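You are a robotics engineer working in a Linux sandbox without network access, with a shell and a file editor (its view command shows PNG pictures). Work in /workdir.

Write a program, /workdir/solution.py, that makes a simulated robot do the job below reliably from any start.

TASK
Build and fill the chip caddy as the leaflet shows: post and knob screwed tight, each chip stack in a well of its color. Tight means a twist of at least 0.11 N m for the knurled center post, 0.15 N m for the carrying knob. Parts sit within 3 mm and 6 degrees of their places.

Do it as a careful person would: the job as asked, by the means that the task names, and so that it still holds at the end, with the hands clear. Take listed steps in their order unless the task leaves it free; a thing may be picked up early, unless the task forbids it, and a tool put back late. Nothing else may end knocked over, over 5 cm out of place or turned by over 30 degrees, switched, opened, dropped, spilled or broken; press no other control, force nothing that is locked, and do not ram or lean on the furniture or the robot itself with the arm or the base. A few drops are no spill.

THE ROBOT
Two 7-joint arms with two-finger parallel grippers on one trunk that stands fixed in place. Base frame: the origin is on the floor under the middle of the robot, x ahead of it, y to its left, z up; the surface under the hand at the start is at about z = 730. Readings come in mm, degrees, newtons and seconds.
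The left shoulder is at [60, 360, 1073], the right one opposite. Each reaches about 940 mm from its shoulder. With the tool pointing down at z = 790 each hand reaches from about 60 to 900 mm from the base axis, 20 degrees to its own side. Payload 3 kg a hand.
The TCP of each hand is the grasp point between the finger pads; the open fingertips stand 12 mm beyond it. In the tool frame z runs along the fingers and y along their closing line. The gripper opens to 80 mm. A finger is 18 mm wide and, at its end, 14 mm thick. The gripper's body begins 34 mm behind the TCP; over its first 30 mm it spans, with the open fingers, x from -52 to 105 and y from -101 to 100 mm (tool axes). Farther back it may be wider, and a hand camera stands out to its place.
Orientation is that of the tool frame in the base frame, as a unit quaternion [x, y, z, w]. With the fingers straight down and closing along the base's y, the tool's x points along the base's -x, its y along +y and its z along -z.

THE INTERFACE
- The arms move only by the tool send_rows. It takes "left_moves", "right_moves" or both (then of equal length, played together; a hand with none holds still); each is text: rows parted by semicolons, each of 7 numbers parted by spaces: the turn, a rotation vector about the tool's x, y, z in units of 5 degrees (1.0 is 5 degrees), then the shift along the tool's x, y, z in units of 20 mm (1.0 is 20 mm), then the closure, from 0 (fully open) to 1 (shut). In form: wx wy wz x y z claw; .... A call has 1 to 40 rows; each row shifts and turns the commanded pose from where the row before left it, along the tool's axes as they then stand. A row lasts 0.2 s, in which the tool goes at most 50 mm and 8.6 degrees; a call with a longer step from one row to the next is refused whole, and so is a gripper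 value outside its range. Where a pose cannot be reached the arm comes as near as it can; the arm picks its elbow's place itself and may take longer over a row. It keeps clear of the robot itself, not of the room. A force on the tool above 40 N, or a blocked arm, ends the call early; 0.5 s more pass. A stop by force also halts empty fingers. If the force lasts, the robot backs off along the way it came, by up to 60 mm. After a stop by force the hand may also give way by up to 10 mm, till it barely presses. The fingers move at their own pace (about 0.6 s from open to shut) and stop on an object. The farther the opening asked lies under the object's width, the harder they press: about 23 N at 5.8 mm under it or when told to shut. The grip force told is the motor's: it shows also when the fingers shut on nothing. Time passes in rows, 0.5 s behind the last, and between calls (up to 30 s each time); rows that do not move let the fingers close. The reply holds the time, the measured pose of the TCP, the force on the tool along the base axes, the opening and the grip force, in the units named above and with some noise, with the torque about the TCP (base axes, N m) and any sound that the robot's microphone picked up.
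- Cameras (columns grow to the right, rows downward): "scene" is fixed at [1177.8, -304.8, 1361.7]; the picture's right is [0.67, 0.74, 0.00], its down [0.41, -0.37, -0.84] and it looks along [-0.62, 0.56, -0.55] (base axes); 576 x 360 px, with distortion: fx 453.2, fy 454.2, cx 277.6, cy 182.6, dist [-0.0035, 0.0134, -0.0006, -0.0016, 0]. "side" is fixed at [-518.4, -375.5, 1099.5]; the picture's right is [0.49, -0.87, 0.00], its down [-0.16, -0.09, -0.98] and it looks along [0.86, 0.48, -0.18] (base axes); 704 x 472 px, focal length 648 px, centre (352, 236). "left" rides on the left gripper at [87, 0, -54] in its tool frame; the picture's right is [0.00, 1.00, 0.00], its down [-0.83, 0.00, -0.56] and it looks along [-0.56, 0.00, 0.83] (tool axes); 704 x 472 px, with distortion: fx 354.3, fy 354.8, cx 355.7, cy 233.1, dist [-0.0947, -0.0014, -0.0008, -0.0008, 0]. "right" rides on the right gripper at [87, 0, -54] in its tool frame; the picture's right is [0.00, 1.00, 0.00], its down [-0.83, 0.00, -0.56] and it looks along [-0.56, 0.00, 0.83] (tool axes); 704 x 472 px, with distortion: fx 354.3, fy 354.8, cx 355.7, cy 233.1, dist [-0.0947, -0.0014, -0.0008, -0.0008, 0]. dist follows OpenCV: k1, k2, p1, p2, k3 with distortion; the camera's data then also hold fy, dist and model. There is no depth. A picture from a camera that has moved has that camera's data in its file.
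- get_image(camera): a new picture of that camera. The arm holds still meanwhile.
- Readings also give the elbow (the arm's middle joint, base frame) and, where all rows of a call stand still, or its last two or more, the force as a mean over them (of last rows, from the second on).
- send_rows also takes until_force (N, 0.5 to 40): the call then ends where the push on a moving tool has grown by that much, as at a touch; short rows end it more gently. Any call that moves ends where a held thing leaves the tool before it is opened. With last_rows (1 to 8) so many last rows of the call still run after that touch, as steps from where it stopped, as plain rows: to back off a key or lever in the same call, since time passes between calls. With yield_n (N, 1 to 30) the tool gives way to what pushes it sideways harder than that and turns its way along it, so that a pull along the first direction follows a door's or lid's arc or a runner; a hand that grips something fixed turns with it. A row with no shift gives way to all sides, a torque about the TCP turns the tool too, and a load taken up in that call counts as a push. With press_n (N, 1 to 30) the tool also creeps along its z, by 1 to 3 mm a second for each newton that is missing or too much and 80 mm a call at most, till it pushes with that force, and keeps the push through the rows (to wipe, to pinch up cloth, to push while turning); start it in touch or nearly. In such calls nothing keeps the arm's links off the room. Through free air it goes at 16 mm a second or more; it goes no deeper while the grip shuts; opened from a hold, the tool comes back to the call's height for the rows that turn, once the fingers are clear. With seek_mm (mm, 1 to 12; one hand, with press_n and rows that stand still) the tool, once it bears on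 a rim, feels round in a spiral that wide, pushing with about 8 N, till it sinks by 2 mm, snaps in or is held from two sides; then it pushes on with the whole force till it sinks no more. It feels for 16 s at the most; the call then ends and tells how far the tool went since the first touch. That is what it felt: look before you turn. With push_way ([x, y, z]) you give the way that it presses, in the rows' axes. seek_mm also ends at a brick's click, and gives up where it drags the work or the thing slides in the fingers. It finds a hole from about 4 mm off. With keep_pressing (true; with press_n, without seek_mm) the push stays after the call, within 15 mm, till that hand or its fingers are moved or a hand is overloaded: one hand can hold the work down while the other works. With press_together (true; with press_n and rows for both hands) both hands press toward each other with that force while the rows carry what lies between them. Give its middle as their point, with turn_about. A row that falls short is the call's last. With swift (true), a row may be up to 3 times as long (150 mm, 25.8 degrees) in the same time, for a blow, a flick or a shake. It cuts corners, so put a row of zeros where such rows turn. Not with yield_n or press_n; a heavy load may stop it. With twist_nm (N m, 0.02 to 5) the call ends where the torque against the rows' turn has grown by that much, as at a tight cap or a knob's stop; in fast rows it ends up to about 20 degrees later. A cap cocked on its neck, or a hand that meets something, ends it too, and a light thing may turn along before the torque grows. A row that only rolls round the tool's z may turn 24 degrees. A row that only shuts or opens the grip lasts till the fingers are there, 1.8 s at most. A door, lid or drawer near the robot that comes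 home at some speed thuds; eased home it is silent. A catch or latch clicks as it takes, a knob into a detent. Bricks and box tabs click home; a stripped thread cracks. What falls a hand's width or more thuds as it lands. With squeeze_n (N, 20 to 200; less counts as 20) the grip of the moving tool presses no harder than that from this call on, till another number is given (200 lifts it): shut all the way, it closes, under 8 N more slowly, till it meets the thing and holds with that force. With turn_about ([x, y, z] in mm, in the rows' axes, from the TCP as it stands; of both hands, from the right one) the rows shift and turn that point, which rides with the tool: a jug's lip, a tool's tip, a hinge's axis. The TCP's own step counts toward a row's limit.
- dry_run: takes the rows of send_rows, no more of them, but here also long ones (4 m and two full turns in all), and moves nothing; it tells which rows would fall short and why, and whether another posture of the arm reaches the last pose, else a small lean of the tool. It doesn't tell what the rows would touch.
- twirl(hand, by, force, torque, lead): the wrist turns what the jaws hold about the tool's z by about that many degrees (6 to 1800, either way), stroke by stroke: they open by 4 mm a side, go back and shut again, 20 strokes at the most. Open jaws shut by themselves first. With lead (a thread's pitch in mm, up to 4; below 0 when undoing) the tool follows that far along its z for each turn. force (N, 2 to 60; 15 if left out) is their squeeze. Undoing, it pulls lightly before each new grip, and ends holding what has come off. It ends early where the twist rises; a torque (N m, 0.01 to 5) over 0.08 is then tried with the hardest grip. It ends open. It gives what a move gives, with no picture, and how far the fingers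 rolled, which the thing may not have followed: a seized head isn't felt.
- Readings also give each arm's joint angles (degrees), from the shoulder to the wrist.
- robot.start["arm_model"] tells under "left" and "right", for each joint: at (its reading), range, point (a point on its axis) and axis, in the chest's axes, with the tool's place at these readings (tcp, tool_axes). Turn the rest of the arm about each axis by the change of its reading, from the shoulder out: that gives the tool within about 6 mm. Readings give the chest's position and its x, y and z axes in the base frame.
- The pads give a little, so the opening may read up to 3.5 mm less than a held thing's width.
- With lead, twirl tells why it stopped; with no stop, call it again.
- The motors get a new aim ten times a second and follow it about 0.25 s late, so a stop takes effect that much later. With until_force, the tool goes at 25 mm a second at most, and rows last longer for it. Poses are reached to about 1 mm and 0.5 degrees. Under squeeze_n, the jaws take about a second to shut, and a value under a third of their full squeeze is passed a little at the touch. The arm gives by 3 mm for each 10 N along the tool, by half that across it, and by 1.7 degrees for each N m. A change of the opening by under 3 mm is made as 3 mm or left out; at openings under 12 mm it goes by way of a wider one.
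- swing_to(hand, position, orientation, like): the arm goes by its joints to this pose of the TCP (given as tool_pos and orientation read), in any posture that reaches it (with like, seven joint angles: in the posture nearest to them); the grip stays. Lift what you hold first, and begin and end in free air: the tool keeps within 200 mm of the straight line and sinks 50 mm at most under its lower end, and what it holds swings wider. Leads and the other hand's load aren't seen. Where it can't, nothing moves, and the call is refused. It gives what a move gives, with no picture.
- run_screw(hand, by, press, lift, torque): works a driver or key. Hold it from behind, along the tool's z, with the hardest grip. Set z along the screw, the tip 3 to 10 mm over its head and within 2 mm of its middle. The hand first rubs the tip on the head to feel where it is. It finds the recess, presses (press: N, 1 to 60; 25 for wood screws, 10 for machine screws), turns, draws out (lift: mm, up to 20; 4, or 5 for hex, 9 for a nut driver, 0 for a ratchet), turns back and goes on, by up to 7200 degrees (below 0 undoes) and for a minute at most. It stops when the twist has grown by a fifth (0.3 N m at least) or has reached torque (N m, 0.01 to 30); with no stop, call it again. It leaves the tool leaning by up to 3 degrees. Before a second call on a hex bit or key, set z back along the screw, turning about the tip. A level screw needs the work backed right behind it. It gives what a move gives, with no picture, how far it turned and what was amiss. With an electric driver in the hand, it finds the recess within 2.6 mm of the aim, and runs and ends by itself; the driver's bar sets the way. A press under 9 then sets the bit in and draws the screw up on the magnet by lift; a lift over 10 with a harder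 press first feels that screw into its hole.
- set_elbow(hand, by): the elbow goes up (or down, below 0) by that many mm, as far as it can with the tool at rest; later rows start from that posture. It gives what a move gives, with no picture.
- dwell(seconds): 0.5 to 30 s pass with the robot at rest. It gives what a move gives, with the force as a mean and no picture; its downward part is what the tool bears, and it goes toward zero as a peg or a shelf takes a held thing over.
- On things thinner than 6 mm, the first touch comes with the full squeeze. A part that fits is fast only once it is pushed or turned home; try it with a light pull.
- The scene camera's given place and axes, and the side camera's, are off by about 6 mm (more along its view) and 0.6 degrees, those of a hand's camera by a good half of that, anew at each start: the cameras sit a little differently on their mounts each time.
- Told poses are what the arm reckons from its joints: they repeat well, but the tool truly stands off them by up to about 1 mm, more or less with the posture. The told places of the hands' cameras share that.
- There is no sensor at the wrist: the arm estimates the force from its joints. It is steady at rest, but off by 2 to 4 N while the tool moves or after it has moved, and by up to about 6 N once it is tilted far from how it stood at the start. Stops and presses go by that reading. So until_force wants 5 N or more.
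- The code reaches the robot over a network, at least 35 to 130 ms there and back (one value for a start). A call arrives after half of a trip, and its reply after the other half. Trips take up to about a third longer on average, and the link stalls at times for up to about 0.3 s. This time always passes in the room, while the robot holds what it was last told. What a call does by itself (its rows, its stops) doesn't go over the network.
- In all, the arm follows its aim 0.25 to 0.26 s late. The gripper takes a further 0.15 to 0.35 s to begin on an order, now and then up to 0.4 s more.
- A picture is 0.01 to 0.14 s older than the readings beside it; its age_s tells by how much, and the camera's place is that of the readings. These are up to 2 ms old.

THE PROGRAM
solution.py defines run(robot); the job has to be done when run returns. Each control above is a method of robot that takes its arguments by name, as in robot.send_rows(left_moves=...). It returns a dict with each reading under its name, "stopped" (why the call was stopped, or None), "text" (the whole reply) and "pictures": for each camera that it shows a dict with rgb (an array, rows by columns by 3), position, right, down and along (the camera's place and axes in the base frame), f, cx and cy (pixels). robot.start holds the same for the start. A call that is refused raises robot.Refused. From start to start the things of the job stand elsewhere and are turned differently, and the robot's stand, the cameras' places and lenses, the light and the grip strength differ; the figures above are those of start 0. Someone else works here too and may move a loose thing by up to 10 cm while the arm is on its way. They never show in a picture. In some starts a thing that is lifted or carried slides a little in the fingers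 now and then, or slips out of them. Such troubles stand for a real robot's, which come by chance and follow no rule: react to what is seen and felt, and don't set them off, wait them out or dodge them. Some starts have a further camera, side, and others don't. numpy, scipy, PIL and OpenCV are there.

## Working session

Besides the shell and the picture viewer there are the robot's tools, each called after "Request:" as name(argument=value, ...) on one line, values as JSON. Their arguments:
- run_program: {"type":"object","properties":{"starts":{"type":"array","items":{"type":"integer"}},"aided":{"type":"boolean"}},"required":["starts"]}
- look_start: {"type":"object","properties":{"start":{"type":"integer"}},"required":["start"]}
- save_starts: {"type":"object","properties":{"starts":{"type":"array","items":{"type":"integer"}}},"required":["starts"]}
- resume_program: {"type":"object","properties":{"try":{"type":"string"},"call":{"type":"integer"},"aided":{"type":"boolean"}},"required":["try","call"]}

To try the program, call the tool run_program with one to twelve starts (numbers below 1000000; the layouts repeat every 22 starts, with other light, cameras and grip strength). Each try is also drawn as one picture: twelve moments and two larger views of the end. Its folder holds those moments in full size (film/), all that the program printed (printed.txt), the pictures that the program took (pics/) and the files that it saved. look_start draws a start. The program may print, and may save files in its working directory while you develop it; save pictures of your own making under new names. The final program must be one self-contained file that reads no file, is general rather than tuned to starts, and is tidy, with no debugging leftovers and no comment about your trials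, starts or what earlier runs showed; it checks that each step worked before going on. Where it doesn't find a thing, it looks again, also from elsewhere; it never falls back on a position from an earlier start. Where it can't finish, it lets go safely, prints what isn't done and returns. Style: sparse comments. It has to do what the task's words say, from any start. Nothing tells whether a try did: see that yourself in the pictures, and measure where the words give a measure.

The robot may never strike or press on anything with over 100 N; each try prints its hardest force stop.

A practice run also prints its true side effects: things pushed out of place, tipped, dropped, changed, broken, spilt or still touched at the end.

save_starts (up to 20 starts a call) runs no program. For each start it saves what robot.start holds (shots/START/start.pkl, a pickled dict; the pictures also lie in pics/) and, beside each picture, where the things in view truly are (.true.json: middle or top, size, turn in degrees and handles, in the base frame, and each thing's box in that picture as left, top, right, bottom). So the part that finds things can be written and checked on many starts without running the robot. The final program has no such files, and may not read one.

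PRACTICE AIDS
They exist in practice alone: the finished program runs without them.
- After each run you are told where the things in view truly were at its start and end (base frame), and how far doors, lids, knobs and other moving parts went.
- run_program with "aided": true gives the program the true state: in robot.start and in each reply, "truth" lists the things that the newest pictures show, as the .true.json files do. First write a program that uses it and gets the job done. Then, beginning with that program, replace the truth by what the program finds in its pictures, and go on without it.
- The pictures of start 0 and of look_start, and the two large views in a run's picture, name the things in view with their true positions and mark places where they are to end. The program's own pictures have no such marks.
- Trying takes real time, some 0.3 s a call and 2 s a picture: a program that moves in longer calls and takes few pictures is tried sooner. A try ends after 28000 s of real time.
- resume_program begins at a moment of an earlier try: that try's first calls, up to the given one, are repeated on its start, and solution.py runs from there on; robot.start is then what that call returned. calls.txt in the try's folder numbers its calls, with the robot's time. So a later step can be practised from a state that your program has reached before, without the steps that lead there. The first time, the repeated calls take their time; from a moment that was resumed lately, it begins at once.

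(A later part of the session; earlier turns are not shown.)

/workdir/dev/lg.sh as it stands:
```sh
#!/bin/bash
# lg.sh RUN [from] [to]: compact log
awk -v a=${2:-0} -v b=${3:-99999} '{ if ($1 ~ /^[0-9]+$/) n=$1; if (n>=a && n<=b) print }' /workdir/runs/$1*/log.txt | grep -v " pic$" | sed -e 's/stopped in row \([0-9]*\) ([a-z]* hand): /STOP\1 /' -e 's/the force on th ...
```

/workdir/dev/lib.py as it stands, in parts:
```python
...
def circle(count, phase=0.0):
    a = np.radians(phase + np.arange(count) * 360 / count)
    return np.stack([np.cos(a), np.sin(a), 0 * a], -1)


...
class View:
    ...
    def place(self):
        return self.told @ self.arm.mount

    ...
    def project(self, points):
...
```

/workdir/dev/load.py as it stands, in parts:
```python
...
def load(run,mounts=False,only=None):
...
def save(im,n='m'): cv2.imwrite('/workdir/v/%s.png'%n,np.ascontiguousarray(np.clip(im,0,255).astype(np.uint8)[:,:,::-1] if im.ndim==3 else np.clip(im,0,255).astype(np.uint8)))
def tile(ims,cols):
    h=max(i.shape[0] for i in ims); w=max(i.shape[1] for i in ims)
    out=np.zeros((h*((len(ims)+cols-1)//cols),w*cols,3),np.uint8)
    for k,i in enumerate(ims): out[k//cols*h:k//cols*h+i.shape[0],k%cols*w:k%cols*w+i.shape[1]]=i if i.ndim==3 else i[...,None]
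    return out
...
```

```bash
cd /workdir; cat dev/devtools.py; cat dev/look.py; ls runs/029_start48 | head -30; ls runs/029_start48/film
```

```text
import numpy as np, json, time, os, pickle, traceback
import lib
np.set_printoptions(suppress=True,precision=1,linewidth=170)
N=[0]
def log(*a):
    with open('log.txt','a') as f: print(*a,file=f)
def statics():
    d={'shape:'+k:getattr(lib,k) for k in('BASE','PLATE','POST','PILLAR','KNOB','STACK','DECK')}
    d.update({'seat:%d:%d'%(i,j):s for i,st in enumerate(lib.STEPS) for j,(_,s) in enumerate(st)}); return d
def dump(job,path):
    ids={id(v):k for k,v in statics().items()}; ids[id(job.left.robot)]='robot'
    class P(pickle.Pickler):
        def persistent_id(s,o): return ids.get(id(o))
    rd=job.left.readings; pics=rd.pop('pictures'); ter=job.terrain; job.terrain=getattr(ter,'path',None)
    if ter is not None and job.terrain is None:
        ter.path=job.terrain=os.path.abspath('ter%d.pkl'%N[0]); pickle.dump(ter,open(ter.path,'wb'))
    P(open(path,'wb')).dump((job,N[0])); rd['pictures']=pics; job.terrain=ter
def restore(path,robot=None):
    d=statics(); d['robot']=robot
    class U(pickle.Unpickler):
        def persistent_load(s,k): return d[k]
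    job,n=U(open(path,'rb')).load(); N[0]=n
    if job.terrain: job.terrain=pickle.load(open(job.terrain,'rb'))
    job.left.readings['pictures']={}
    job.__dict__.setdefault('bumps',np.zeros((0,3)))
    for p in job.parts: p.place=lib.pose(lib.Rotation.from_matrix(p.place[:3,:3]).as_matrix(),p.place[:3,3])
    if robot: job.left.readings.update(robot.start)
    return job
def six(T): return np.r_[T[:3,3],lib.rotation_vector(T[:3,:3])]
TRUTH=[]
def instrument():
    orig=lib.Arm.call
    def call(s,control,**a):
        t=time.time(); err=None; r=s.readings
        try: st=orig(s,control,**a)
        except lib.Trouble as e:
            err=e; st=str(e)
        if err is None or 'refused' not in st: N[0]+=1
        o={k:v for k,v in a.items() if not k.endswith('_moves') and k not in('like','orientation','hand','position','camera')}
        n=sum(v.count(';')+1 for k,v in a.items() if k.endswith('_moves'))
        if control=='get_image':
            if 'truth' in r: TRUTH[:]=r['truth']
            with open('views.jsonl','a') as f: f.write(json.dumps(dict(n=N[0],side=s.side,opening=s.opening,camera=s.camera.tolist(),mount=s.mount.tolist(),white=None if s.white is None else s.white.tolist(),truth=r.get('truth')))+'\n')
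            log(f" {N[0]} {s.side[0]} pic")
        else:
            extra=[x[:150] for x in r['text'].split('\n') if x and not x.startswith(('left_','right_','chest','time','left joints','right joints','stopped','truth'))]
            log(f" {N[0]} {s.side[0]} {control[:5]} n{n} {o or ''} t{r['time']:.0f} p={np.array(s.reading('tool_pos'))} F={s.reading('ft_force')} {'Tz=%s '%s.reading('torque')[2] if 'press_n' in a or 'squeeze_n' in a else ''}w={s.opening}/{s.reading('grip_force')} {(st or '')[:75]} {extra or ''} ({time.time()-t:.0f}s)")
        if err: raise err
        return st
    lib.Arm.call=call
    pic=lib.Arm.picture
    def picture(s):
        v=pic(s); v.n=N[0]; return v
    lib.Arm.picture=picture
    def note(kind,p,views,before,ok,others):
        tr=[np.array(x['centre'])-p.centre for x in TRUTH if 'centre' in x and x['name'].split()[-1]==p.name.split()[-1] or x['name']=='caddy base'==p.name]
        e=min(tr,key=np.linalg.norm) if tr else ''
        col=lib.colouring(p,views,others) if views and all(v.arm.white is not None for v in views) else -1
        if len(views)<6 or not ok: log(f"   {kind} {p.name} {ok} q{p.quality:.2f} col{col:.2f} c={p.centre} tilt{p.tilt:.1f} moved={p.centre-lib.carry(before,p.shape.middle[None])[0]} {p.offset(before)[1]:.1f}deg err={e}")
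        with open('fits.jsonl','a') as f: f.write(json.dumps(dict(kind=kind,name=p.name,views=[v.n for v in views],place=p.place.tolist(),before=before.tolist(),q=p.quality))+'\n')
    J=lib.Job
    def wrap(name,fn):
        o=getattr(J,name); setattr(J,name,lambda s,*a,**k:fn(o,s,*a,**k))
    def is_there(o,s,p,views,d):
        b=p.place; ok=o(s,p,views,d); note('there',p,views,b,ok,s.parts); return ok
    def is_seated(o,s,p,views):
        b=s.base.place@p.seat; ok=o(s,p,views); note('seated',p,views,b,ok,s.parts); return ok
    def track_caddy(o,s,views,d):
        p=s.guide; b=p.place; ok=o(s,views,d); note('caddy',p,views,b,ok,s.parts); return ok
    def track_load(o,s,view):
        p=view.arm.load; b=p.place; o(s,view); note('load',p,[view],b,True,s.parts)
    def take(o,s,t):
        g=t.grasp
        log(f"TAKE {t.part.name} {t.part.centre} tilt{t.part.tilt:.0f} {t.arm.side} cost{t.cost:.1f} lean{lib.angle_about(lib.Y,-lib.UP,g[:3,2]):.0f} h{(g@[0,0,3.5,1])[2]:.0f} tilts {lib.angle(t.pick[:3,2],-lib.UP):.0f}/{lib.angle(t.put[:3,2],-lib.UP):.0f} -> {'seat' if t.target.seat is not None else 'spot'} {t.target.centre}")
        return o(s,t)
    def lower(o,s,arm,tool,*a):
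        ok=o(s,arm,tool,*a); log(f"   LOWER {ok} off={arm.pose[:3,3]-tool[:3,3]}"); return ok
    def advance(o,s,step):
        dump(s,'ck%d.pkl'%N[0]); log('CHECKPOINT',N[0],'clock %.0f'%(time.time()-T0))
        if STOP(s,step): raise Stop
        try: return o(s,step)
        except lib.Trouble as e:
            log('TROUBLE',e,[f.name for f in traceback.extract_tb(e.__traceback__) if 'lib' in f.filename]); raise
    def withdraw(o,s,arm):
        if s.setbacks>MAXSET[0]: raise Stop
        return o(s,arm)
    for k,f in dict(is_there=is_there,is_seated=is_seated,track_caddy=track_caddy,track_load=track_load,take=take,lower=lower,advance=advance,withdraw=withdraw).items(): wrap(k,f)
class Stop(Exception): pass
T0=time.time(); MAXSET=[3]
def STOP(s,step): return False
"""look.py RUN n1 n2 ... : pictures of these calls with the fits made on them"""
from load import *
from lib import *
run=sys.argv[1]; args=sys.argv[2:]; zoom='z' in args; ns=[int(a) for a in args if a!='z']
vs,_=load(run,mounts=True,only=ns); fits=[json.loads(l) for l in open(rundir(run)+'/fits.jsonl')]
meta={m['n']:m for m in map(json.loads,open(rundir(run)+'/views.jsonl'))}
ims=[]
for v in vs:
    v.arm.mount=np.array(meta[v.n]['mount'])
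    fs=[f for f in fits if v.n in f['views'] and len(f['views'])<6]
    it=[(KINDS[f['name']][0],np.array(f['place'])) for f in fs]
    if zoom:
        it.sort(key=lambda x:x[0].size); ims.append(crop(v,*it[0],470,it[1:],mm=it[0][0].size*1.5))
    else: ims.append(overlay(v,it,col=(0,255,255)))
save(tile(ims,min(len(ims),3 if zoom else 2)))
calls.txt
ck154.pkl
ck176.pkl
ck194.pkl
ck246.pkl
ck264.pkl
ck291.pkl
ck294.pkl
ck314.pkl
ck334.pkl
ck354.pkl
ck421.pkl
ck442.pkl
ck459.pkl
ck477.pkl
ck50.pkl
ck500.pkl
ck528.pkl
ck547.pkl
ck566.pkl
ck584.pkl
ck601.pkl
ck619.pkl
ck636.pkl
ck653.pkl
ck70.pkl
ck703.pkl
ck751.pkl
film
film.png
00_0s.png
01_37s.png
02_103s.png
03_150s.png
04_209s.png
05_291s.png
06_379s.png
07_557s.png
08_774s.png
09_965s.png
10_1143s.png
11_1290s.png
```

```bash
cd /workdir; cat src/00_head.py src/10_shapes.py
```

```text
"""Builds and fills the chip caddy: post, pillars, guide plate, decks, chip stacks, knob.

Lengths are in mm and angles in degrees; poses are 4x4 matrices in the robot's base frame.
"""
import itertools
from collections import namedtuple
from functools import cached_property, lru_cache, partial

import cv2
import numpy as np
from scipy.ndimage import gaussian_filter
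from scipy.optimize import linear_sum_assignment
from scipy.spatial import cKDTree
from scipy.spatial.transform import Rotation

X, Y, UP = np.eye(3)
TABLE = np.array([[200.0, -300.0], [1040.0, 560.0]])  # corners of the area that is searched
TABLE_HEIGHT = 730.0


class Trouble(Exception):
    """A step did not work out as planned."""


class Refusal(Trouble):
    """The robot refused a call."""


# ---------------------------------------------------------------- geometry

def unit(v):
    v = np.asarray(v, float)
    return v / np.maximum(np.linalg.norm(v, axis=-1, keepdims=True), 1e-12)


def rotation(vector):
    return Rotation.from_rotvec(vector, degrees=True).as_matrix()


def rotation_vector(R):
    return Rotation.from_matrix(R).as_rotvec(degrees=True)


def turn(axis, angle):
    return rotation(np.multiply.outer(angle, axis))


def pose(R=np.eye(3), p=(0, 0, 0)):
    R, p = np.asarray(R, float), np.asarray(p, float)
    T = np.zeros(np.broadcast_shapes(R.shape[:-2], p.shape[:-1]) + (4, 4))
    T[..., :3, :3], T[..., :3, 3], T[..., 3, 3] = R, p, 1
    return T


def inverse(T):
    R = np.swapaxes(T[..., :3, :3], -1, -2)
    return pose(R, -(R @ T[..., :3, 3:])[..., 0])


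def carry(T, points):
    return points @ np.swapaxes(T[..., :3, :3], -1, -2) + T[..., None, :3, 3]


def moved(T, shift):
    return pose(T[..., :3, :3], T[..., :3, 3] + shift)


def apart(A, B):
    """The distance and the angle between two poses."""
    return np.array([np.linalg.norm(A[:3, 3] - B[:3, 3]), np.linalg.norm(rotation_vector(A[:3, :3].T @ B[:3, :3]))])


def angle(a, b):
    return np.degrees(np.arccos(np.clip(np.sum(unit(a) * unit(b), -1), -1, 1)))


def angle_about(axis, a, b):
    return np.degrees(np.arctan2(np.cross(a, b) @ axis, np.sum(a * b, -1) - (a @ axis) * (b @ axis)))


def along(z, x=None):
    """A rotation with the given z axis and its x axis near the given direction."""
    z = unit(z)
    if x is None:
        x = np.where(np.abs(z[..., 2:]) > 0.8, X, UP)
    y = unit(np.cross(z, x))
    return np.stack([np.cross(y, z), y, np.broadcast_to(z, y.shape)], -1)


def between(A, B, share):
    swing = rotation_vector(A[:3, :3].T @ B[:3, :3])
    return pose(A[:3, :3] @ turn(swing, share), A[:3, 3] + np.multiply.outer(share, B[:3, 3] - A[:3, 3]))


def grid(*axes):
    return np.stack(np.meshgrid(*axes, indexing="ij"), -1).reshape(-1, len(axes)).astype(float)


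def span(low, high, step):
    return np.linspace(low, high, int(np.ceil(abs(high - low) / step)) + 1)


def circle(count, phase=0.0):
    a = np.radians(phase + np.arange(count) * 360 / count)
    return np.stack([np.cos(a), np.sin(a), 0 * a], -1)


DOWN = np.diag([-1.0, 1.0, -1.0])
# ---------------------------------------------------------------- shapes of the parts

def rod(radius, low, high, at=(0, 0)):
    return [at[0], at[1], low, high, radius, 0]


def block(half_x, half_y, low, high, at=(0, 0)):
    return [at[0], at[1], low, high, half_x, half_y]


def crossings(solids, origin, rays):
    """Where rays enter and leave the side walls, and the end planes, of upright rods and blocks."""
    x, y, low, high, half_x, half_y = solids.T
    dx, dy, dz = np.where(np.abs(rays) < 1e-9, 1e-9, rays).T[..., None]
    x, y = x - origin[0], y - origin[1]
    a, b = dx * dx + dy * dy, x * dx + y * dy
    root = np.sqrt(np.maximum(b * b - a * (x * x + y * y - half_x * half_x), 0))
    enter, leave = (b - root) / a, (b + root) / a
    if half_y.any():
        wide, deep = half_x / np.abs(dx), half_y / np.abs(dy)
        enter = np.where(half_y > 0, np.maximum(x / dx - wide, y / dy - deep), enter)
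        leave = np.where(half_y > 0, np.minimum(x / dx + wide, y / dy + deep), leave)
    bottom, top = (low - origin[2]) / dz, (high - origin[2]) / dz
    return enter, leave, np.minimum(bottom, top), np.maximum(bottom, top)


def rims(solid, step):
    """Points on the sharp edges of a solid, with the edges' directions."""
    x, y, low, high, half_x, half_y = solid
    if not half_y:
        ring = circle(int(np.clip(6.3 * half_x / step, 16, 120)))
        return [np.c_[ring * half_x + (x, y, z), np.cross(UP, ring)] for z in (low, high)]
    half, lines = np.array([half_x, half_y, (high - low) / 2]), []
    for k, way in enumerate(np.eye(3)):
        points = grid(*[span(1.5 - h, h - 1.5, step) if i == k else (-h, h) for i, h in enumerate(half)])
        lines.append(np.c_[points + (x, y, (low + high) / 2), np.tile(way, (len(points), 1))])
    return lines


def filling(solid, step):
    """Points all through a solid, its faces included."""
    x, y, low, high, half_x, half_y = solid
    if half_y:
        flat = grid(span(-half_x, half_x, step), span(-half_y, half_y, step), [0])
    else:
        flat = np.concatenate([r * circle(int(6.3 * r / step) + 1) for r in span(0, half_x, step)])
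    return np.concatenate([flat + (x, y, z) for z in span(low, high, step)])


class Shape:
    """A union of upright rods and blocks, less some holes; z is the part's own axis."""

    def __init__(self, solids, holes=(), step=3.0):
        self.solids, self.holes, self.step = np.array(solids, float), np.array(holes, float), step
        self.edges = np.concatenate([edge for solid in (*solids, *holes) for edge in rims(solid, step)])
        self.low, self.high = self.solids[:, 2].min(), self.solids[:, 3].max()
        self.middle = UP * (self.low + self.high) / 2
        self.reversal = pose(turn(X, 180), 2 * self.middle)
        self.radius = np.hypot(*self.edges[:, :2].T).max()
        self.size = np.linalg.norm(self.edges[:, :3] - self.middle, axis=1).max()

    @cached_property
    def body(self):
        """Points close together on and near the surface."""
        points = np.concatenate([filling(solid, 1.4) for solid in self.solids])
        return points[self.distance(points).min(1) > -1]

    @cached_property
    def core(self):
        """Points spread through the inside."""
        points = np.concatenate([filling(solid, 3.5) for solid in self.solids])
        return points[self.distance(points).min(1) < -1]

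    def distance(self, points):
        """How far each point lies outside each solid; below zero within it."""
        x, y, low, high, half_x, half_y = self.solids.T
        x, y, z = np.abs(points[..., :1] - x), np.abs(points[..., 1:2] - y), points[..., 2:]
        aside = np.where(half_y > 0, np.maximum(x - half_x, y - half_y), np.hypot(x, y) - half_x)
        return np.maximum(aside, np.maximum(low - z, z - high))

    def hit(self, origin, rays):
        """How far along each ray the shape is met."""
        enter, leave, first, last = crossings(self.solids, origin, rays)
        enter = np.maximum(enter, first)
        reach = np.where((enter < np.minimum(leave, last)) & (enter > 0), enter, np.inf).min(1)
        if len(self.holes):
            enter, leave, first, last = crossings(self.holes, origin, rays)
            reach[((enter < first) & (last < leave) & (reach[:, None] > first - 1e-6)).any(1)] = np.inf
        return reach

    def outline(self, eye):
        """Points of the silhouette as seen from the eye, and the directions that lead out of it."""
        edges = [self.edges]
        for x, y, low, high, radius, _ in self.solids[self.solids[:, 5] == 0]:
            toward = np.arctan2(eye[1] - y, eye[0] - x)
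            aside = np.arccos(radius / max(np.hypot(eye[0] - x, eye[1] - y), radius))
            for a in (toward - aside, toward + aside):
                limb = grid([x + radius * np.cos(a)], [y + radius * np.sin(a)],
                            span(low + 0.7, high - 0.7, self.step * 0.7))
                edges.append(np.c_[limb, np.tile(UP, (len(limb), 1))])
        points, tangents = np.hsplit(np.concatenate(edges), 2)
        across = unit(np.cross(points - eye, tangents))
        ahead, behind = (np.isfinite(self.hit(eye, points - eye + side * across)) for side in (0.2, -0.2))
        return points[ahead != behind], np.where(behind[:, None], across, -across)[ahead != behind]


WELLS = list(zip(["white", "red", "green", "blue"] * 2, 78 * circle(8)))
SOCKETS = 95 * circle(4, 22.5)
POCKETS = 29.7 * circle(2, 90)
MAT, BASE_HEIGHT, WELL_DEPTH, POCKET_DEPTH, SOCKET_DEPTH, PLATE_LEVEL = 9.0, 20.0, 8.4, 8.4, 6.2, 36.8

BASE = Shape([rod(108, -BASE_HEIGHT, 0), rod(3.7, 0, 13)],
             [rod(20.4, -WELL_DEPTH, 0, at) for _, at in WELLS], step=4)
PLATE = Shape([rod(107.5, 0, 5), rod(11, 5, 24)],
              [rod(20.7, 0, 5, at) for _, at in WELLS] + [rod(4.5, 0, 5, at) for at in SOCKETS]
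              + [block(30.5, 10.2, 0, 5, at) for at in POCKETS], step=5)
POST = Shape([rod(11.7, 0, 34.5), rod(3.8, 34.5, 69)], step=2)
PILLAR = Shape([rod(3.75, 0, 8), rod(6.75, 8, 43), rod(3.75, 43, 51)], step=1.6)
KNOB = Shape([rod(10.7, 0, 13), rod(7.5, 13, 41), rod(14, 42.5, 46), rod(18.7, 46, 61), rod(13, 61, 64)], step=2)
STACK = Shape([rod(19.5, 0, 83)])
DECK = Shape([block(29, 9, 0, 89)])

# Sections of a finger along the tool's z: z, half width, inner and outer face from the half opening.
FINGER = [(12, 9, 0, 14), (-5, 9, 0, 14), (-23, 11, 8, 25), (-36, 14, 4, 30)]


class Part:
    """A part of the caddy, where it was last seen; its seat is its pose on the base, once it is there."""

    def __init__(self, name, place, seat=None):
        self.name, self.place, self.seat = name, place, seat
        self.shape, self.materials = KINDS[name][:2]
        self.quality = 0.0

    @property
    def centre(self):
        return carry(self.place, self.shape.middle[None])[0]

    @property
    def tilt(self):
        return angle(self.place[:3, 2], UP)

    @property
    def lowest(self):
        return carry(self.place, self.shape.edges[:, :3])[:, 2].min()

    @property
    def body(self):
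        return carry(self.place, self.shape.body)

    @property
    def reversible(self):
        return self.shape in (PILLAR, STACK, DECK)

    def put_upright(self):
        """Names the lower end of a part whose ends are alike its foot."""
        if self.reversible and self.tilt > 140:
            self.place = self.place @ self.shape.reversal

    def offset(self, place):
        """How far the part's middle is from where it would be at this place, and by what angle it is turned."""
        own, other = self.place[:3, :3], place[:3, :3]
        swing = angle(own[:, 2], other[:, 2])
        if self.shape in (DECK, PLATE):
            swing = max(swing, 90 - abs(90 - angle(own[:, 0], other[:, 0])))
        return np.array([np.linalg.norm(self.centre - carry(place, self.shape.middle[None])[0]), swing])

    def distance(self, points):
        return self.shape.distance(carry(inverse(self.place), points)).min(-1)

    def overlaps(self, other):
        return np.mean(other.distance(carry(self.place, self.shape.core)) < 0) > 0.15


# Shape, the material of each of its solids, and how many there are.
KINDS = {"base": (BASE, ["wood", "brass"], 1), "plate": (PLATE, ["black"] * 2, 1),
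         **{f"{colour} stack": (STACK, [colour], 2) for colour in ("red", "green", "blue", "white")},
         "deck": (DECK, ["purple"], 2), "knob": (KNOB, ["brass"] * 2 + ["wood"] * 3, 1),
         "post": (POST, ["brass"] * 2, 1), "pillar": (PILLAR, ["brass"] * 3, 4)}
```

```bash
cd /workdir; W=190 dev/lg.sh 029_start48 48 160 | grep -v "^ [0-9]* . \(n[0-9]* {'press\|n1 {'squeeze\)" | head -120
```

```text
 49 r swing n0 t58 p=[813.4 -5.7 995.7] F=[1.2, -1.4, -0.3] w=80.0/0.0 (1s)
 seated post False q0.11 col0.09 c=[584. 198.3 801.5] tilt3.9 moved=[1.1 2.3 8. ] 3.9deg err=
CHECKPOINT 50 clock 136
TAKE post [671.1 -97.8 741.7] tilt90 left cost9.8 lean75 h58 tilts 15/75 -> seat [582.9 196. 793.5]
 51 r swing n0 t91 p=[ 379.2 -449.7 1100.3] F=[-0.3, 1.7, -0.7] w=80.0/0.2 (26s)
 52 l swing n0 t94 p=[ 648.6 -107.1 855.4] F=[-0.8, -0.3, -0.1] w=80.0/0.0 (4s)
 53 l n3 t96 p=[ 648.5 -108.2 815.5] F=[-1.4, -0.7, 1.0] w=80.0/0.2 (1s)
 there post True q0.77 col0.86 c=[670.9 -97.7 741.7] tilt90.0 moved=[-0.2 0.2 0. ] 0.0deg err=
 55 l n1 t97 p=[ 648.9 -107.2 814. ] F=[-1.2, 0.2, 0.9] w=18.0/0.0 (1s)
 56 l n20 U t102 p=[ 647.6 -107.4 744.5] F=[-0.3, -0.3, 2.3] w=18.0/0.0 (5s)
 57 l n1 t103 p=[ 647.6 -107.5 744.6] F=[0.1, -0.8, 2.3] w=7.2/25.1 (2s)
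 58 l n4 t104 p=[ 647.9 -107.2 779. ] F=[-1.8, -0.8, -2.7] w=7.2/25.6 (4s)
 load post True q0.84 col0.69 c=[671.1 -97.4 776.1] tilt89.8 moved=[-0.1 -0.1 -0. ] 0.2deg err=
 60 l n5 t106 p=[ 647.6 -106.3 909.6] F=[-1.1, -1.2, -1.6] w=7.2/25.2 (3s)
 61 l swing n0 t112 p=[579.6 195.3 910.1] F=[-2.8, -1.0, -1.7] w=7.2/24.9 (10s)
 62 l n3 t113 p=[579.2 194.9 850.6] F=[-5.1, -0.5, -1.7] w=7.2/25.2 (3s)
 load post True q0.00 col0.75 c=[582. 195.6 825.3] tilt0.6 moved=[0. 0. 0.] 0.0deg err=
 caddy base True q0.83 col0.37 c=[583.6 195.6 755.6] tilt0.0 moved=[ 0.7 -0.4 0. ] 0.0deg err=
 64 l n1 t114 p=[581. 194.3 836.3] F=[-3.5, -0.2, -1.3] w=7.2/24.8 (1s)
 65 l n14 U t115 p=[582.3 194.6 832. ] F=[-2.5, -1.0, 0.3] w=7.2/24.8 STOP5 touch (3s)
 66 l n11 U t117 p=[580.9 195.2 825.1] F=[-3.7, -0.8, 0.5] w=7.2/25.5 STOP6 touch (5s)
 LOWER True off=[-0.1 0.5 6.2]
 67 l n1 t118 p=[580.9 195.2 825.1] F=[-3.8, -0.9, 0.7] w=13.2/0.0 (2s)
 68 l n5 t120 p=[580.7 194.6 894.9] F=[-4.8, -1.1, -0.7] w=13.2/0.0 (2s)
 69 l n1 t122 p=[580.8 194.5 895.1] F=[-4.6, -1.3, -0.7] w=79.8/0.1 (1s)
 caddy base True q0.82 col0.58 c=[583.7 195.9 755.7] tilt0.0 moved=[0.1 0.3 0.2] 0.0deg err=
 seated post True q0.87 col0.95 c=[583.8 196.1 798.6] tilt1.9 moved=[0.1 0.2 4.8] 1.9deg err=
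CHECKPOINT 70 clock 222
 71 l n2 t123 p=[580.5 194.4 950. ] F=[-3.6, -0.5, -1.0] w=79.8/0.2 (1s)
 72 l swing n0 t126 p=[583.3 196.2 910.2] F=[-0.9, -0.2, -0.9] w=79.8/0.0 (3s)
 73 l n2 t127 p=[583.5 196.2 875.3] F=[-1.6, -0.9, 0.9] w=79.8/0.1 (2s)
 there post True q0.83 col0.73 c=[583.5 196.4 798.3] tilt0.3 moved=[-0.2 0.3 -0.3] 2.2deg err=
 75 l n1 t129 p=[583.4 195.6 875.8] F=[-1.1, 0.2, 0.1] w=33.5/0.0 (1s)
 76 l n20 U t133 p=[584.1 196.7 802.8] F=[-0.4, 0.1, 1.1] w=33.5/0.1 (4s)
 77 l n6 U t135 p=[584.4 197.1 800.9] F=[-0.9, 0.0, 1.5] w=33.5/0.1 STOP4 touch (3s)
 78 l n5 U t136 p=[584.8 196.7 800.9] F=[-0.8, 0.4, 0.1] w=33.5/0.0 STOP4 touch (2s)
 79 l n1 t137 p=[583.1 196.3 803.2] F=[0.6, -0.1, 0.1] w=33.5/0.1 (1s)
 80 l n2 t138 p=[582.8 196.5 803.5] F=[0.2, 0.0, -0.3] w=33.5/0.0 (1s)
 85 l n1 t146 p=[582.9 195.4 801.7] F=[-0.8, 0.6, -0.7] w=33.2/0.0 (1s)
 86 l n1 t147 p=[583.2 195.9 803.4] F=[-0.7, -0.5, -1.1] w=33.2/0.1 (1s)
 87 l n5 t148 p=[583.3 196.2 803.6] F=[-0.4, -0.4, -0.7] w=33.2/0.1 (2s)
 91 l n1 t156 p=[583.2 195.6 802.4] F=[-0.8, 0.5, -0.1] w=34.0/0.2 (1s)
 92 l n1 t157 p=[583.2 195.6 802.4] F=[-1.0, 0.5, -0.1] w=34.0/0.0 (1s)
 93 l n11 t160 p=[583.9 196. 803.8] F=[-0.2, 0.3, -0.2] w=34.0/0.1 (3s)
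 98 l n1 t167 p=[583.8 195.4 801.4] F=[-1.0, -0.2, 0.0] w=33.2/0.0 (1s)
 99 l n1 t168 p=[583.5 195.5 802.4] F=[-1.0, -0.6, -0.1] w=33.2/0.1 (1s)
 100 l n3 t169 p=[583.3 196.1 802.7] F=[1.2, -0.1, 0.0] w=33.2/0.1 (1s)
 105 l n1 t176 p=[584. 195.1 801.1] F=[-0.1, -1.0, -0.1] w=33.5/0.0 (1s)
 106 l n1 t177 p=[584. 195.6 802.5] F=[0.1, 0.0, -0.1] w=33.5/0.0 (1s)
 107 l n3 t178 p=[584.3 195.5 802.5] F=[-0.9, 0.0, -0.9] w=33.5/0.2 (1s)
 112 l n1 t187 p=[582.9 195. 801.3] F=[-0.3, -0.5, 0.4] w=33.5/0.1 (1s)
 113 l n1 t188 p=[582.9 195. 801.3] F=[-0.4, -0.5, 0.5] w=33.5/0.0 (1s)
 114 l n8 t190 p=[583.4 194.5 801.3] F=[-0.1, 0.1, -0.1] w=33.5/0.0 (3s)
 118 l n1 t198 p=[583.4 194. 800.1] F=[-1.0, 0.0, -0.4] w=33.2/0.0 (1s)
 119 l n1 t199 p=[584.3 195.4 800.2] F=[-1.2, -0.2, 0.2] w=33.2/0.0 (2s)
 120 l n11 t202 p=[584.5 195. 800.7] F=[-1.2, -0.5, 0.2] w=33.2/0.0 (3s)
 125 l n1 t212 p=[583.5 195.3 797.4] F=[-1.3, 0.1, -0.8] w=33.5/0.0 (1s)
 126 l n1 t212 p=[583.5 195.3 797.3] F=[-1.1, -0.3, -0.4] w=33.5/0.0 (1s)
 127 l n10 t215 p=[583.6 195. 797.4] F=[-1.4, -0.1, -0.4] w=33.5/0.1 (4s)
 132 l n1 t222 p=[583.3 195.1 797.1] F=[-0.7, 1.4, 3.6] w=33.0/0.0 (3s)
 133 l n1 t222 p=[583.3 195.2 797.1] F=[-2.3, -1.3, 3.3] w=33.0/0.1 (2s)
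 134 l n3 t224 p=[582.7 196. 797.2] F=[-0.6, -0.3, 3.1] w=33.0/0.1 (3s)
 139 l n1 t231 p=[583.4 195.6 797.1] F=[-0.5, 2.1, 1.4] w=33.2/0.0 (2s)
 140 l n1 t232 p=[583.3 195.6 797.1] F=[-1.7, 1.6, 2.7] w=33.2/0.0 (2s)
 141 l n2 t233 p=[583.2 196. 797.1] F=[-2.4, 0.4, 4.0] w=33.2/0.1 (3s)
 146 l n1 t240 p=[583.4 196. 797.1] F=[-1.3, -0.3, 1.4] w=34.0/0.0 (2s)
 147 l n5 t241 p=[583.1 195.9 865.5] F=[0.6, 0.0, -1.9] w=34.0/0.1 (2s)
 148 l n1 t242 p=[583. 195.9 865.9] F=[0.3, 0.0, -1.1] w=80.0/0.1 (1s)
 149 l swing n0 t243 p=[583. 196.8 923.9] F=[-0.5, -1.0, -0.6] w=80.0/0.1 (1s)
 151 l swing n0 t247 p=[583.3 196.1 923.2] F=[0.0, 0.8, -0.5] w=80.0/0.1 (4s)
 153 l swing n0 t250 p=[583.4 196.6 923.5] F=[-0.1, -0.3, 0.0] w=80.0/0.1 (4s)
 caddy base True q0.82 col0.51 c=[583. 196.1 755.2] tilt0.0 moved=[-0.7 0.2 -0.6] 0.0deg err=
 seated post True q0.81 col0.81 c=[583.1 196.2 794.3] tilt0.2 moved=[0.1 0.1 1.2] 0.2deg err=
CHECKPOINT 154 clock 508
TAKE pillar [581. 24. 764.5] tilt0 left cost0.8 lean0 h34 tilts 0/0 -> seat [496.3 157.3 778. ]
 155 l swing n0 t255 p=[580.5 24.2 854.8] F=[-0.7, 0.9, 0.2] w=80.0/0.0 (4s)
 156 l n1 t256 p=[581.1 23.8 846.8] F=[-1.3, 0.0, 1.3] w=80.0/0.1 (1s)
 there pillar True q0.90 col0.92 c=[582.1 23.5 764.5] tilt0.0 moved=[ 1.1 -0.5 0. ] 0.0deg err=
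 158 l n1 t257 p=[582.6 23.7 846.8] F=[-0.7, 0.0, -0.5] w=23.2/0.0 (1s)
 159 l n20 U t262 p=[582.5 23.3 775.9] F=[-1.0, 0.3, 0.5] w=23.2/0.1 (4s)
 160 l n1 t263 p=[582.4 23.2 776. ] F=[-0.9, 0.0, 0.5] w=13.2/25.1 (3s)
```

View /workdir/runs/029_start48/film.png

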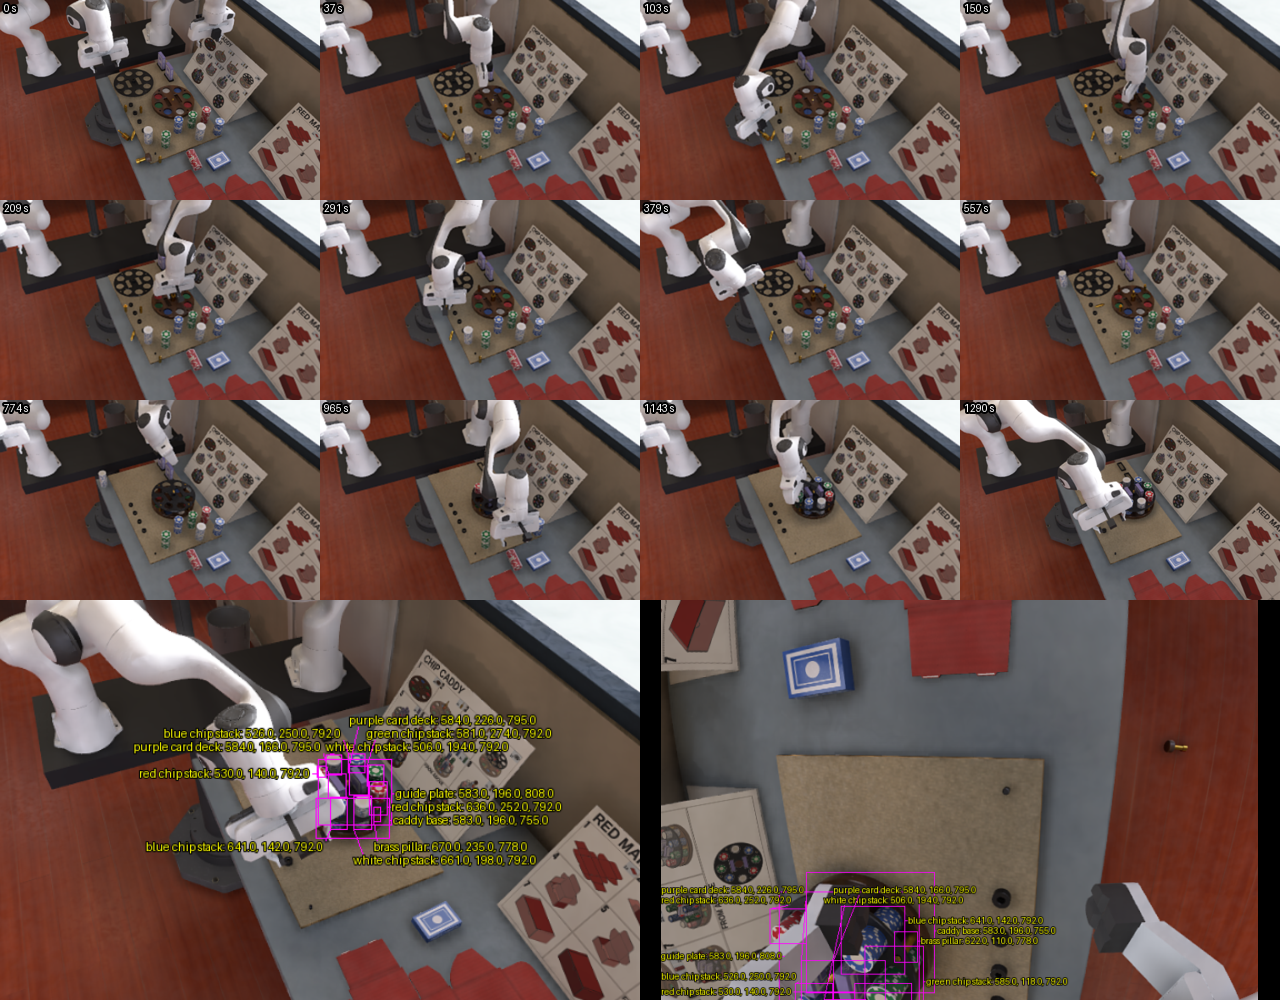

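```bash
cd /workdir; python3 - <<'E'
import cv2,numpy as np,glob
fs=sorted(glob.glob('runs/029_start48/film/*'))[:5]
ims=[cv2.imread(f) for f in fs]
print(ims[0].shape)
out=[cv2.resize(i[150:360,170:420],None,fx=2.4,fy=2.4,interpolation=cv2.INTER_CUBIC) for i in ims[:4]]
cv2.imwrite('v/m.png',np.vstack([np.hstack(out[:2]),np.hstack(out[2:])]))
E
cat runs/029_start48/printed.txt; grep -n "knob" runs/029_start48/log.txt | head -20; cat dev/load.py
```

```text
(400, 640, 3)
The post is tight at 0.20 N m.
Setback: the knob is no longer where it was.
Setback: the plate slipped out of the hand.
Setback: the knob was not found.
Setback: the knob was not found.
Setback: the knob was not found.
stopped
236:TROUBLE the knob is no longer where it was ['advance', 'take', 'reach_for', 'check_surroundings']
285:   there knob False q0.04 col0.00 c=[831.1 -62.  751. ] tilt70.0 moved=[0. 0. 0.] 0.0deg err=
849:TROUBLE the knob was not found ['advance']
900:   seated knob False q0.17 col0.04 c=[582.5 199.8 854.3] tilt5.5 moved=[-0.2  3.   3.4] 5.5deg err=
902:TROUBLE the knob was not found ['advance']
951:   seated knob False q0.16 col0.03 c=[583.2 198.  854.5] tilt4.6 moved=[0.4 1.1 3.5] 4.6deg err=
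953:TROUBLE the knob was not found ['advance']
import sys,glob,json,re,os
sys.path.insert(0,'/workdir/dev')
import numpy as np, cv2, lib
np.set_printoptions(suppress=True,precision=2,linewidth=170)
class FakeArm:
    def __init__(s,side): s.side=side; s.mount=np.eye(4)
def rundir(run):
    g=glob.glob('/workdir/runs/%s'%run) or glob.glob('/workdir/runs/%s*'%run); return g[0]
def load(run,mounts=False,only=None):
    d=rundir(run); fs=[f for f in sorted(glob.glob(d+'/pics/*.png'),key=lambda f:int(os.path.basename(f).split('_')[0])) if '/000_' not in f]
    meta=[json.loads(l) for l in open(d+'/views.jsonl')]
    fs=fs[len(fs)-len(meta):]
    arms={s:FakeArm(s) for s in('left','right')}; vs=[]
    for f,m in zip(fs,meta):
        a=arms[m['side']]; a.opening=m['opening']; a.camera=np.array(m['camera'])
        if mounts: a.mount=np.array(m['mount'])
        if only is not None and m['n'] not in only: continue
        j=json.load(open(f[:-4]+'.json')); j['rgb']=cv2.imread(f)[:,:,::-1]
        v=lib.View(j,a); v.file=f; v.n=m['n']; vs.append(v)
    return vs,arms
def save(im,n='m'): cv2.imwrite('/workdir/v/%s.png'%n,np.ascontiguousarray(np.clip(im,0,255).astype(np.uint8)[:,:,::-1] if im.ndim==3 else np.clip(im,0,255).astype(np.uint8)))
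def tile(ims,cols):
    h=max(i.shape[0] for i in ims); w=max(i.shape[1] for i in ims)
    out=np.zeros((h*((len(ims)+cols-1)//cols),w*cols,3),np.uint8)
    for k,i in enumerate(ims): out[k//cols*h:k//cols*h+i.shape[0],k%cols*w:k%cols*w+i.shape[1]]=i if i.ndim==3 else i[...,None]
    return out
def truth(start):
    seen=[]
    for f in glob.glob('/workdir/shots/%d/pics/*.true.json'%(start%22)):
        for t in json.load(open(f))['things']:
            if not any(s['name']==t['name'] and s['centre']==t['centre'] for s in seen): seen.append(t)
    return seen
def heat(h,lo,hi): return cv2.applyColorMap(np.clip((np.nan_to_num(h,nan=lo)-lo)/(hi-lo)*255,0,255).astype(np.uint8),cv2.COLORMAP_TURBO)[:,:,::-1]*np.isfinite(h)[...,None].astype(np.uint8)
def overlay(v,items,s=1,col=(255,255,0)):
    im=cv2.resize(v.rgb,None,fx=s,fy=s,interpolation=cv2.INTER_CUBIC)
    for shape,T in items:
        P,_=shape.outline(lib.carry(lib.inverse(T),v.eye[None])[0])
        for u in (v.project(lib.carry(T,P))+.5)*s-.5:
            x,y=int(round(u[0])),int(round(u[1]))
            if 0<=x<im.shape[1] and 0<=y<im.shape[0]: im[y,x]=col
    return im
def crop(v,shape,T,size=200,others=(),mm=None):
    c=lib.carry(T,shape.middle[None])[0]; u=v.project(c); r=(mm or shape.size*1.25)*v.focal[0]/np.linalg.norm(c-v.eye)*1.15; s=size/2/r
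    M=np.array([[s,0,size/2-u[0]*s],[0,s,size/2-u[1]*s]]); im=cv2.warpAffine(v.rgb,M,(size,size),flags=cv2.INTER_CUBIC)
    for sh,TT,col in [(shape,T,(0,255,255))]+[(a,b,(255,0,255)) for a,b in others]:
        P,_=sh.outline(lib.carry(lib.inverse(TT),v.eye[None])[0])
        for q in v.project(lib.carry(TT,P))*s+M[:,2]:
            x,y=int(round(q[0])),int(round(q[1]))
            if 0<=x<size and 0<=y<size: im[y,x]=col
    return im
STARTS=tuple(range(22,44))
import pickle
def survey(s):
    vs,arms=load('01[23]_start%d'%s); T,arms['left'].mount,arms['right'].mount=pickle.load(open('/workdir/dev/calib.pkl','rb'))[s]
    for v in vs: v.mask_fingers()
    for a in arms.values(): a.white=lib.white_of([v for v in vs if v.arm is a],T)
    return vs,arms,T

COL=dict(brass=(255,200,0),wood=(130,70,20),black=(90,90,90),purple=(200,0,255),red=(255,0,0),green=(0,255,0),blue=(0,80,255),white=(255,255,255),mat=(60,50,20),table=(0,50,60))
def classes(v): return np.clip(sum(m[...,None]*np.array(COL[k]) for k,m in v.materials.items()),0,255).astype(np.uint8)
```

View /workdir/v/m.png

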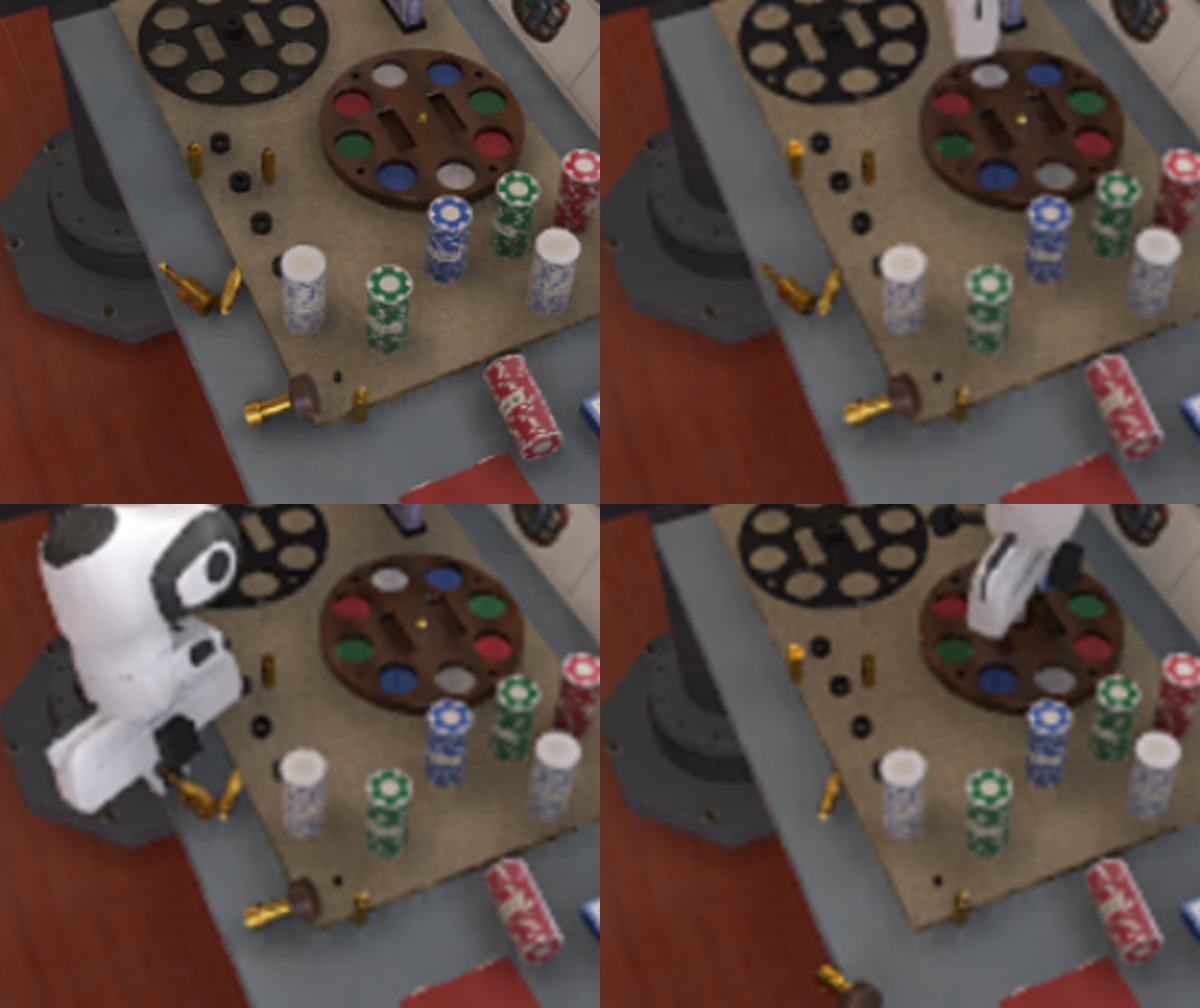

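```bash
cd /workdir/dev; python3 - <<'E'
from load import *
from lib import *
vs,_=load('029_start48',mounts=True,only=list(range(0,160)))
P=np.array([831.1,-62,751.])
ims=[]
for v in vs:
    u=v.project(P); d=(P-v.eye)@v.place[:3,2]
    if d>0 and 0<u[0]<704 and 0<u[1]<472:
        r=70*354/d; s=150/r
        M=np.array([[s,0,150-u[0]*s],[0,s,150-u[1]*s]]); im=cv2.warpAffine(v.rgb,M,(300,300),flags=cv2.INTER_CUBIC)
        im=np.ascontiguousarray(im); cv2.putText(im,str(v.n),(5,20),0,.7,(255,255,0),2); cv2.circle(im,(150,150),3,(0,255,255)); ims.append(im)
print(len(ims)); save(tile(ims,5))
E
head -c 600 ../runs/029_start48/calls.txt; ls ../runs/029_start48/ | grep -v "^ck"
```

```text
22
1 1.9 s swing_to
2 3.4 s swing_to
3 3.4 s get_image
4 4.7 s swing_to
5 4.7 s get_image
6 6.6 s swing_to
7 6.6 s get_image
8 8.6 s swing_to
9 8.6 s get_image
10 9.8 s swing_to
11 9.9 s get_image
12 12.4 s swing_to
13 12.5 s get_image
14 14.2 s swing_to
15 14.2 s get_image
16 16.5 s swing_to
17 16.5 s get_image
18 17.6 s swing_to
19 17.6 s get_image
20 19.1 s swing_to
21 19.1 s get_image
22 24.0 s swing_to
23 24.0 s get_image
24 25.1 s swing_to
25 25.1 s get_image
26 26.3 s swing_to
27 26.4 s get_image
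28 30.2 s swing_to
29 30.3 s get_image
30 32.6 s swing_to
31 32.6 s get_image
32 35.0 s swing_calls.txt
film
film.png
fits.jsonl
log.txt
pics
printed.txt
solution.py
ter246.pkl
ter421.pkl
ter50.pkl
ter703.pkl
ter751.pkl
views.jsonl
```

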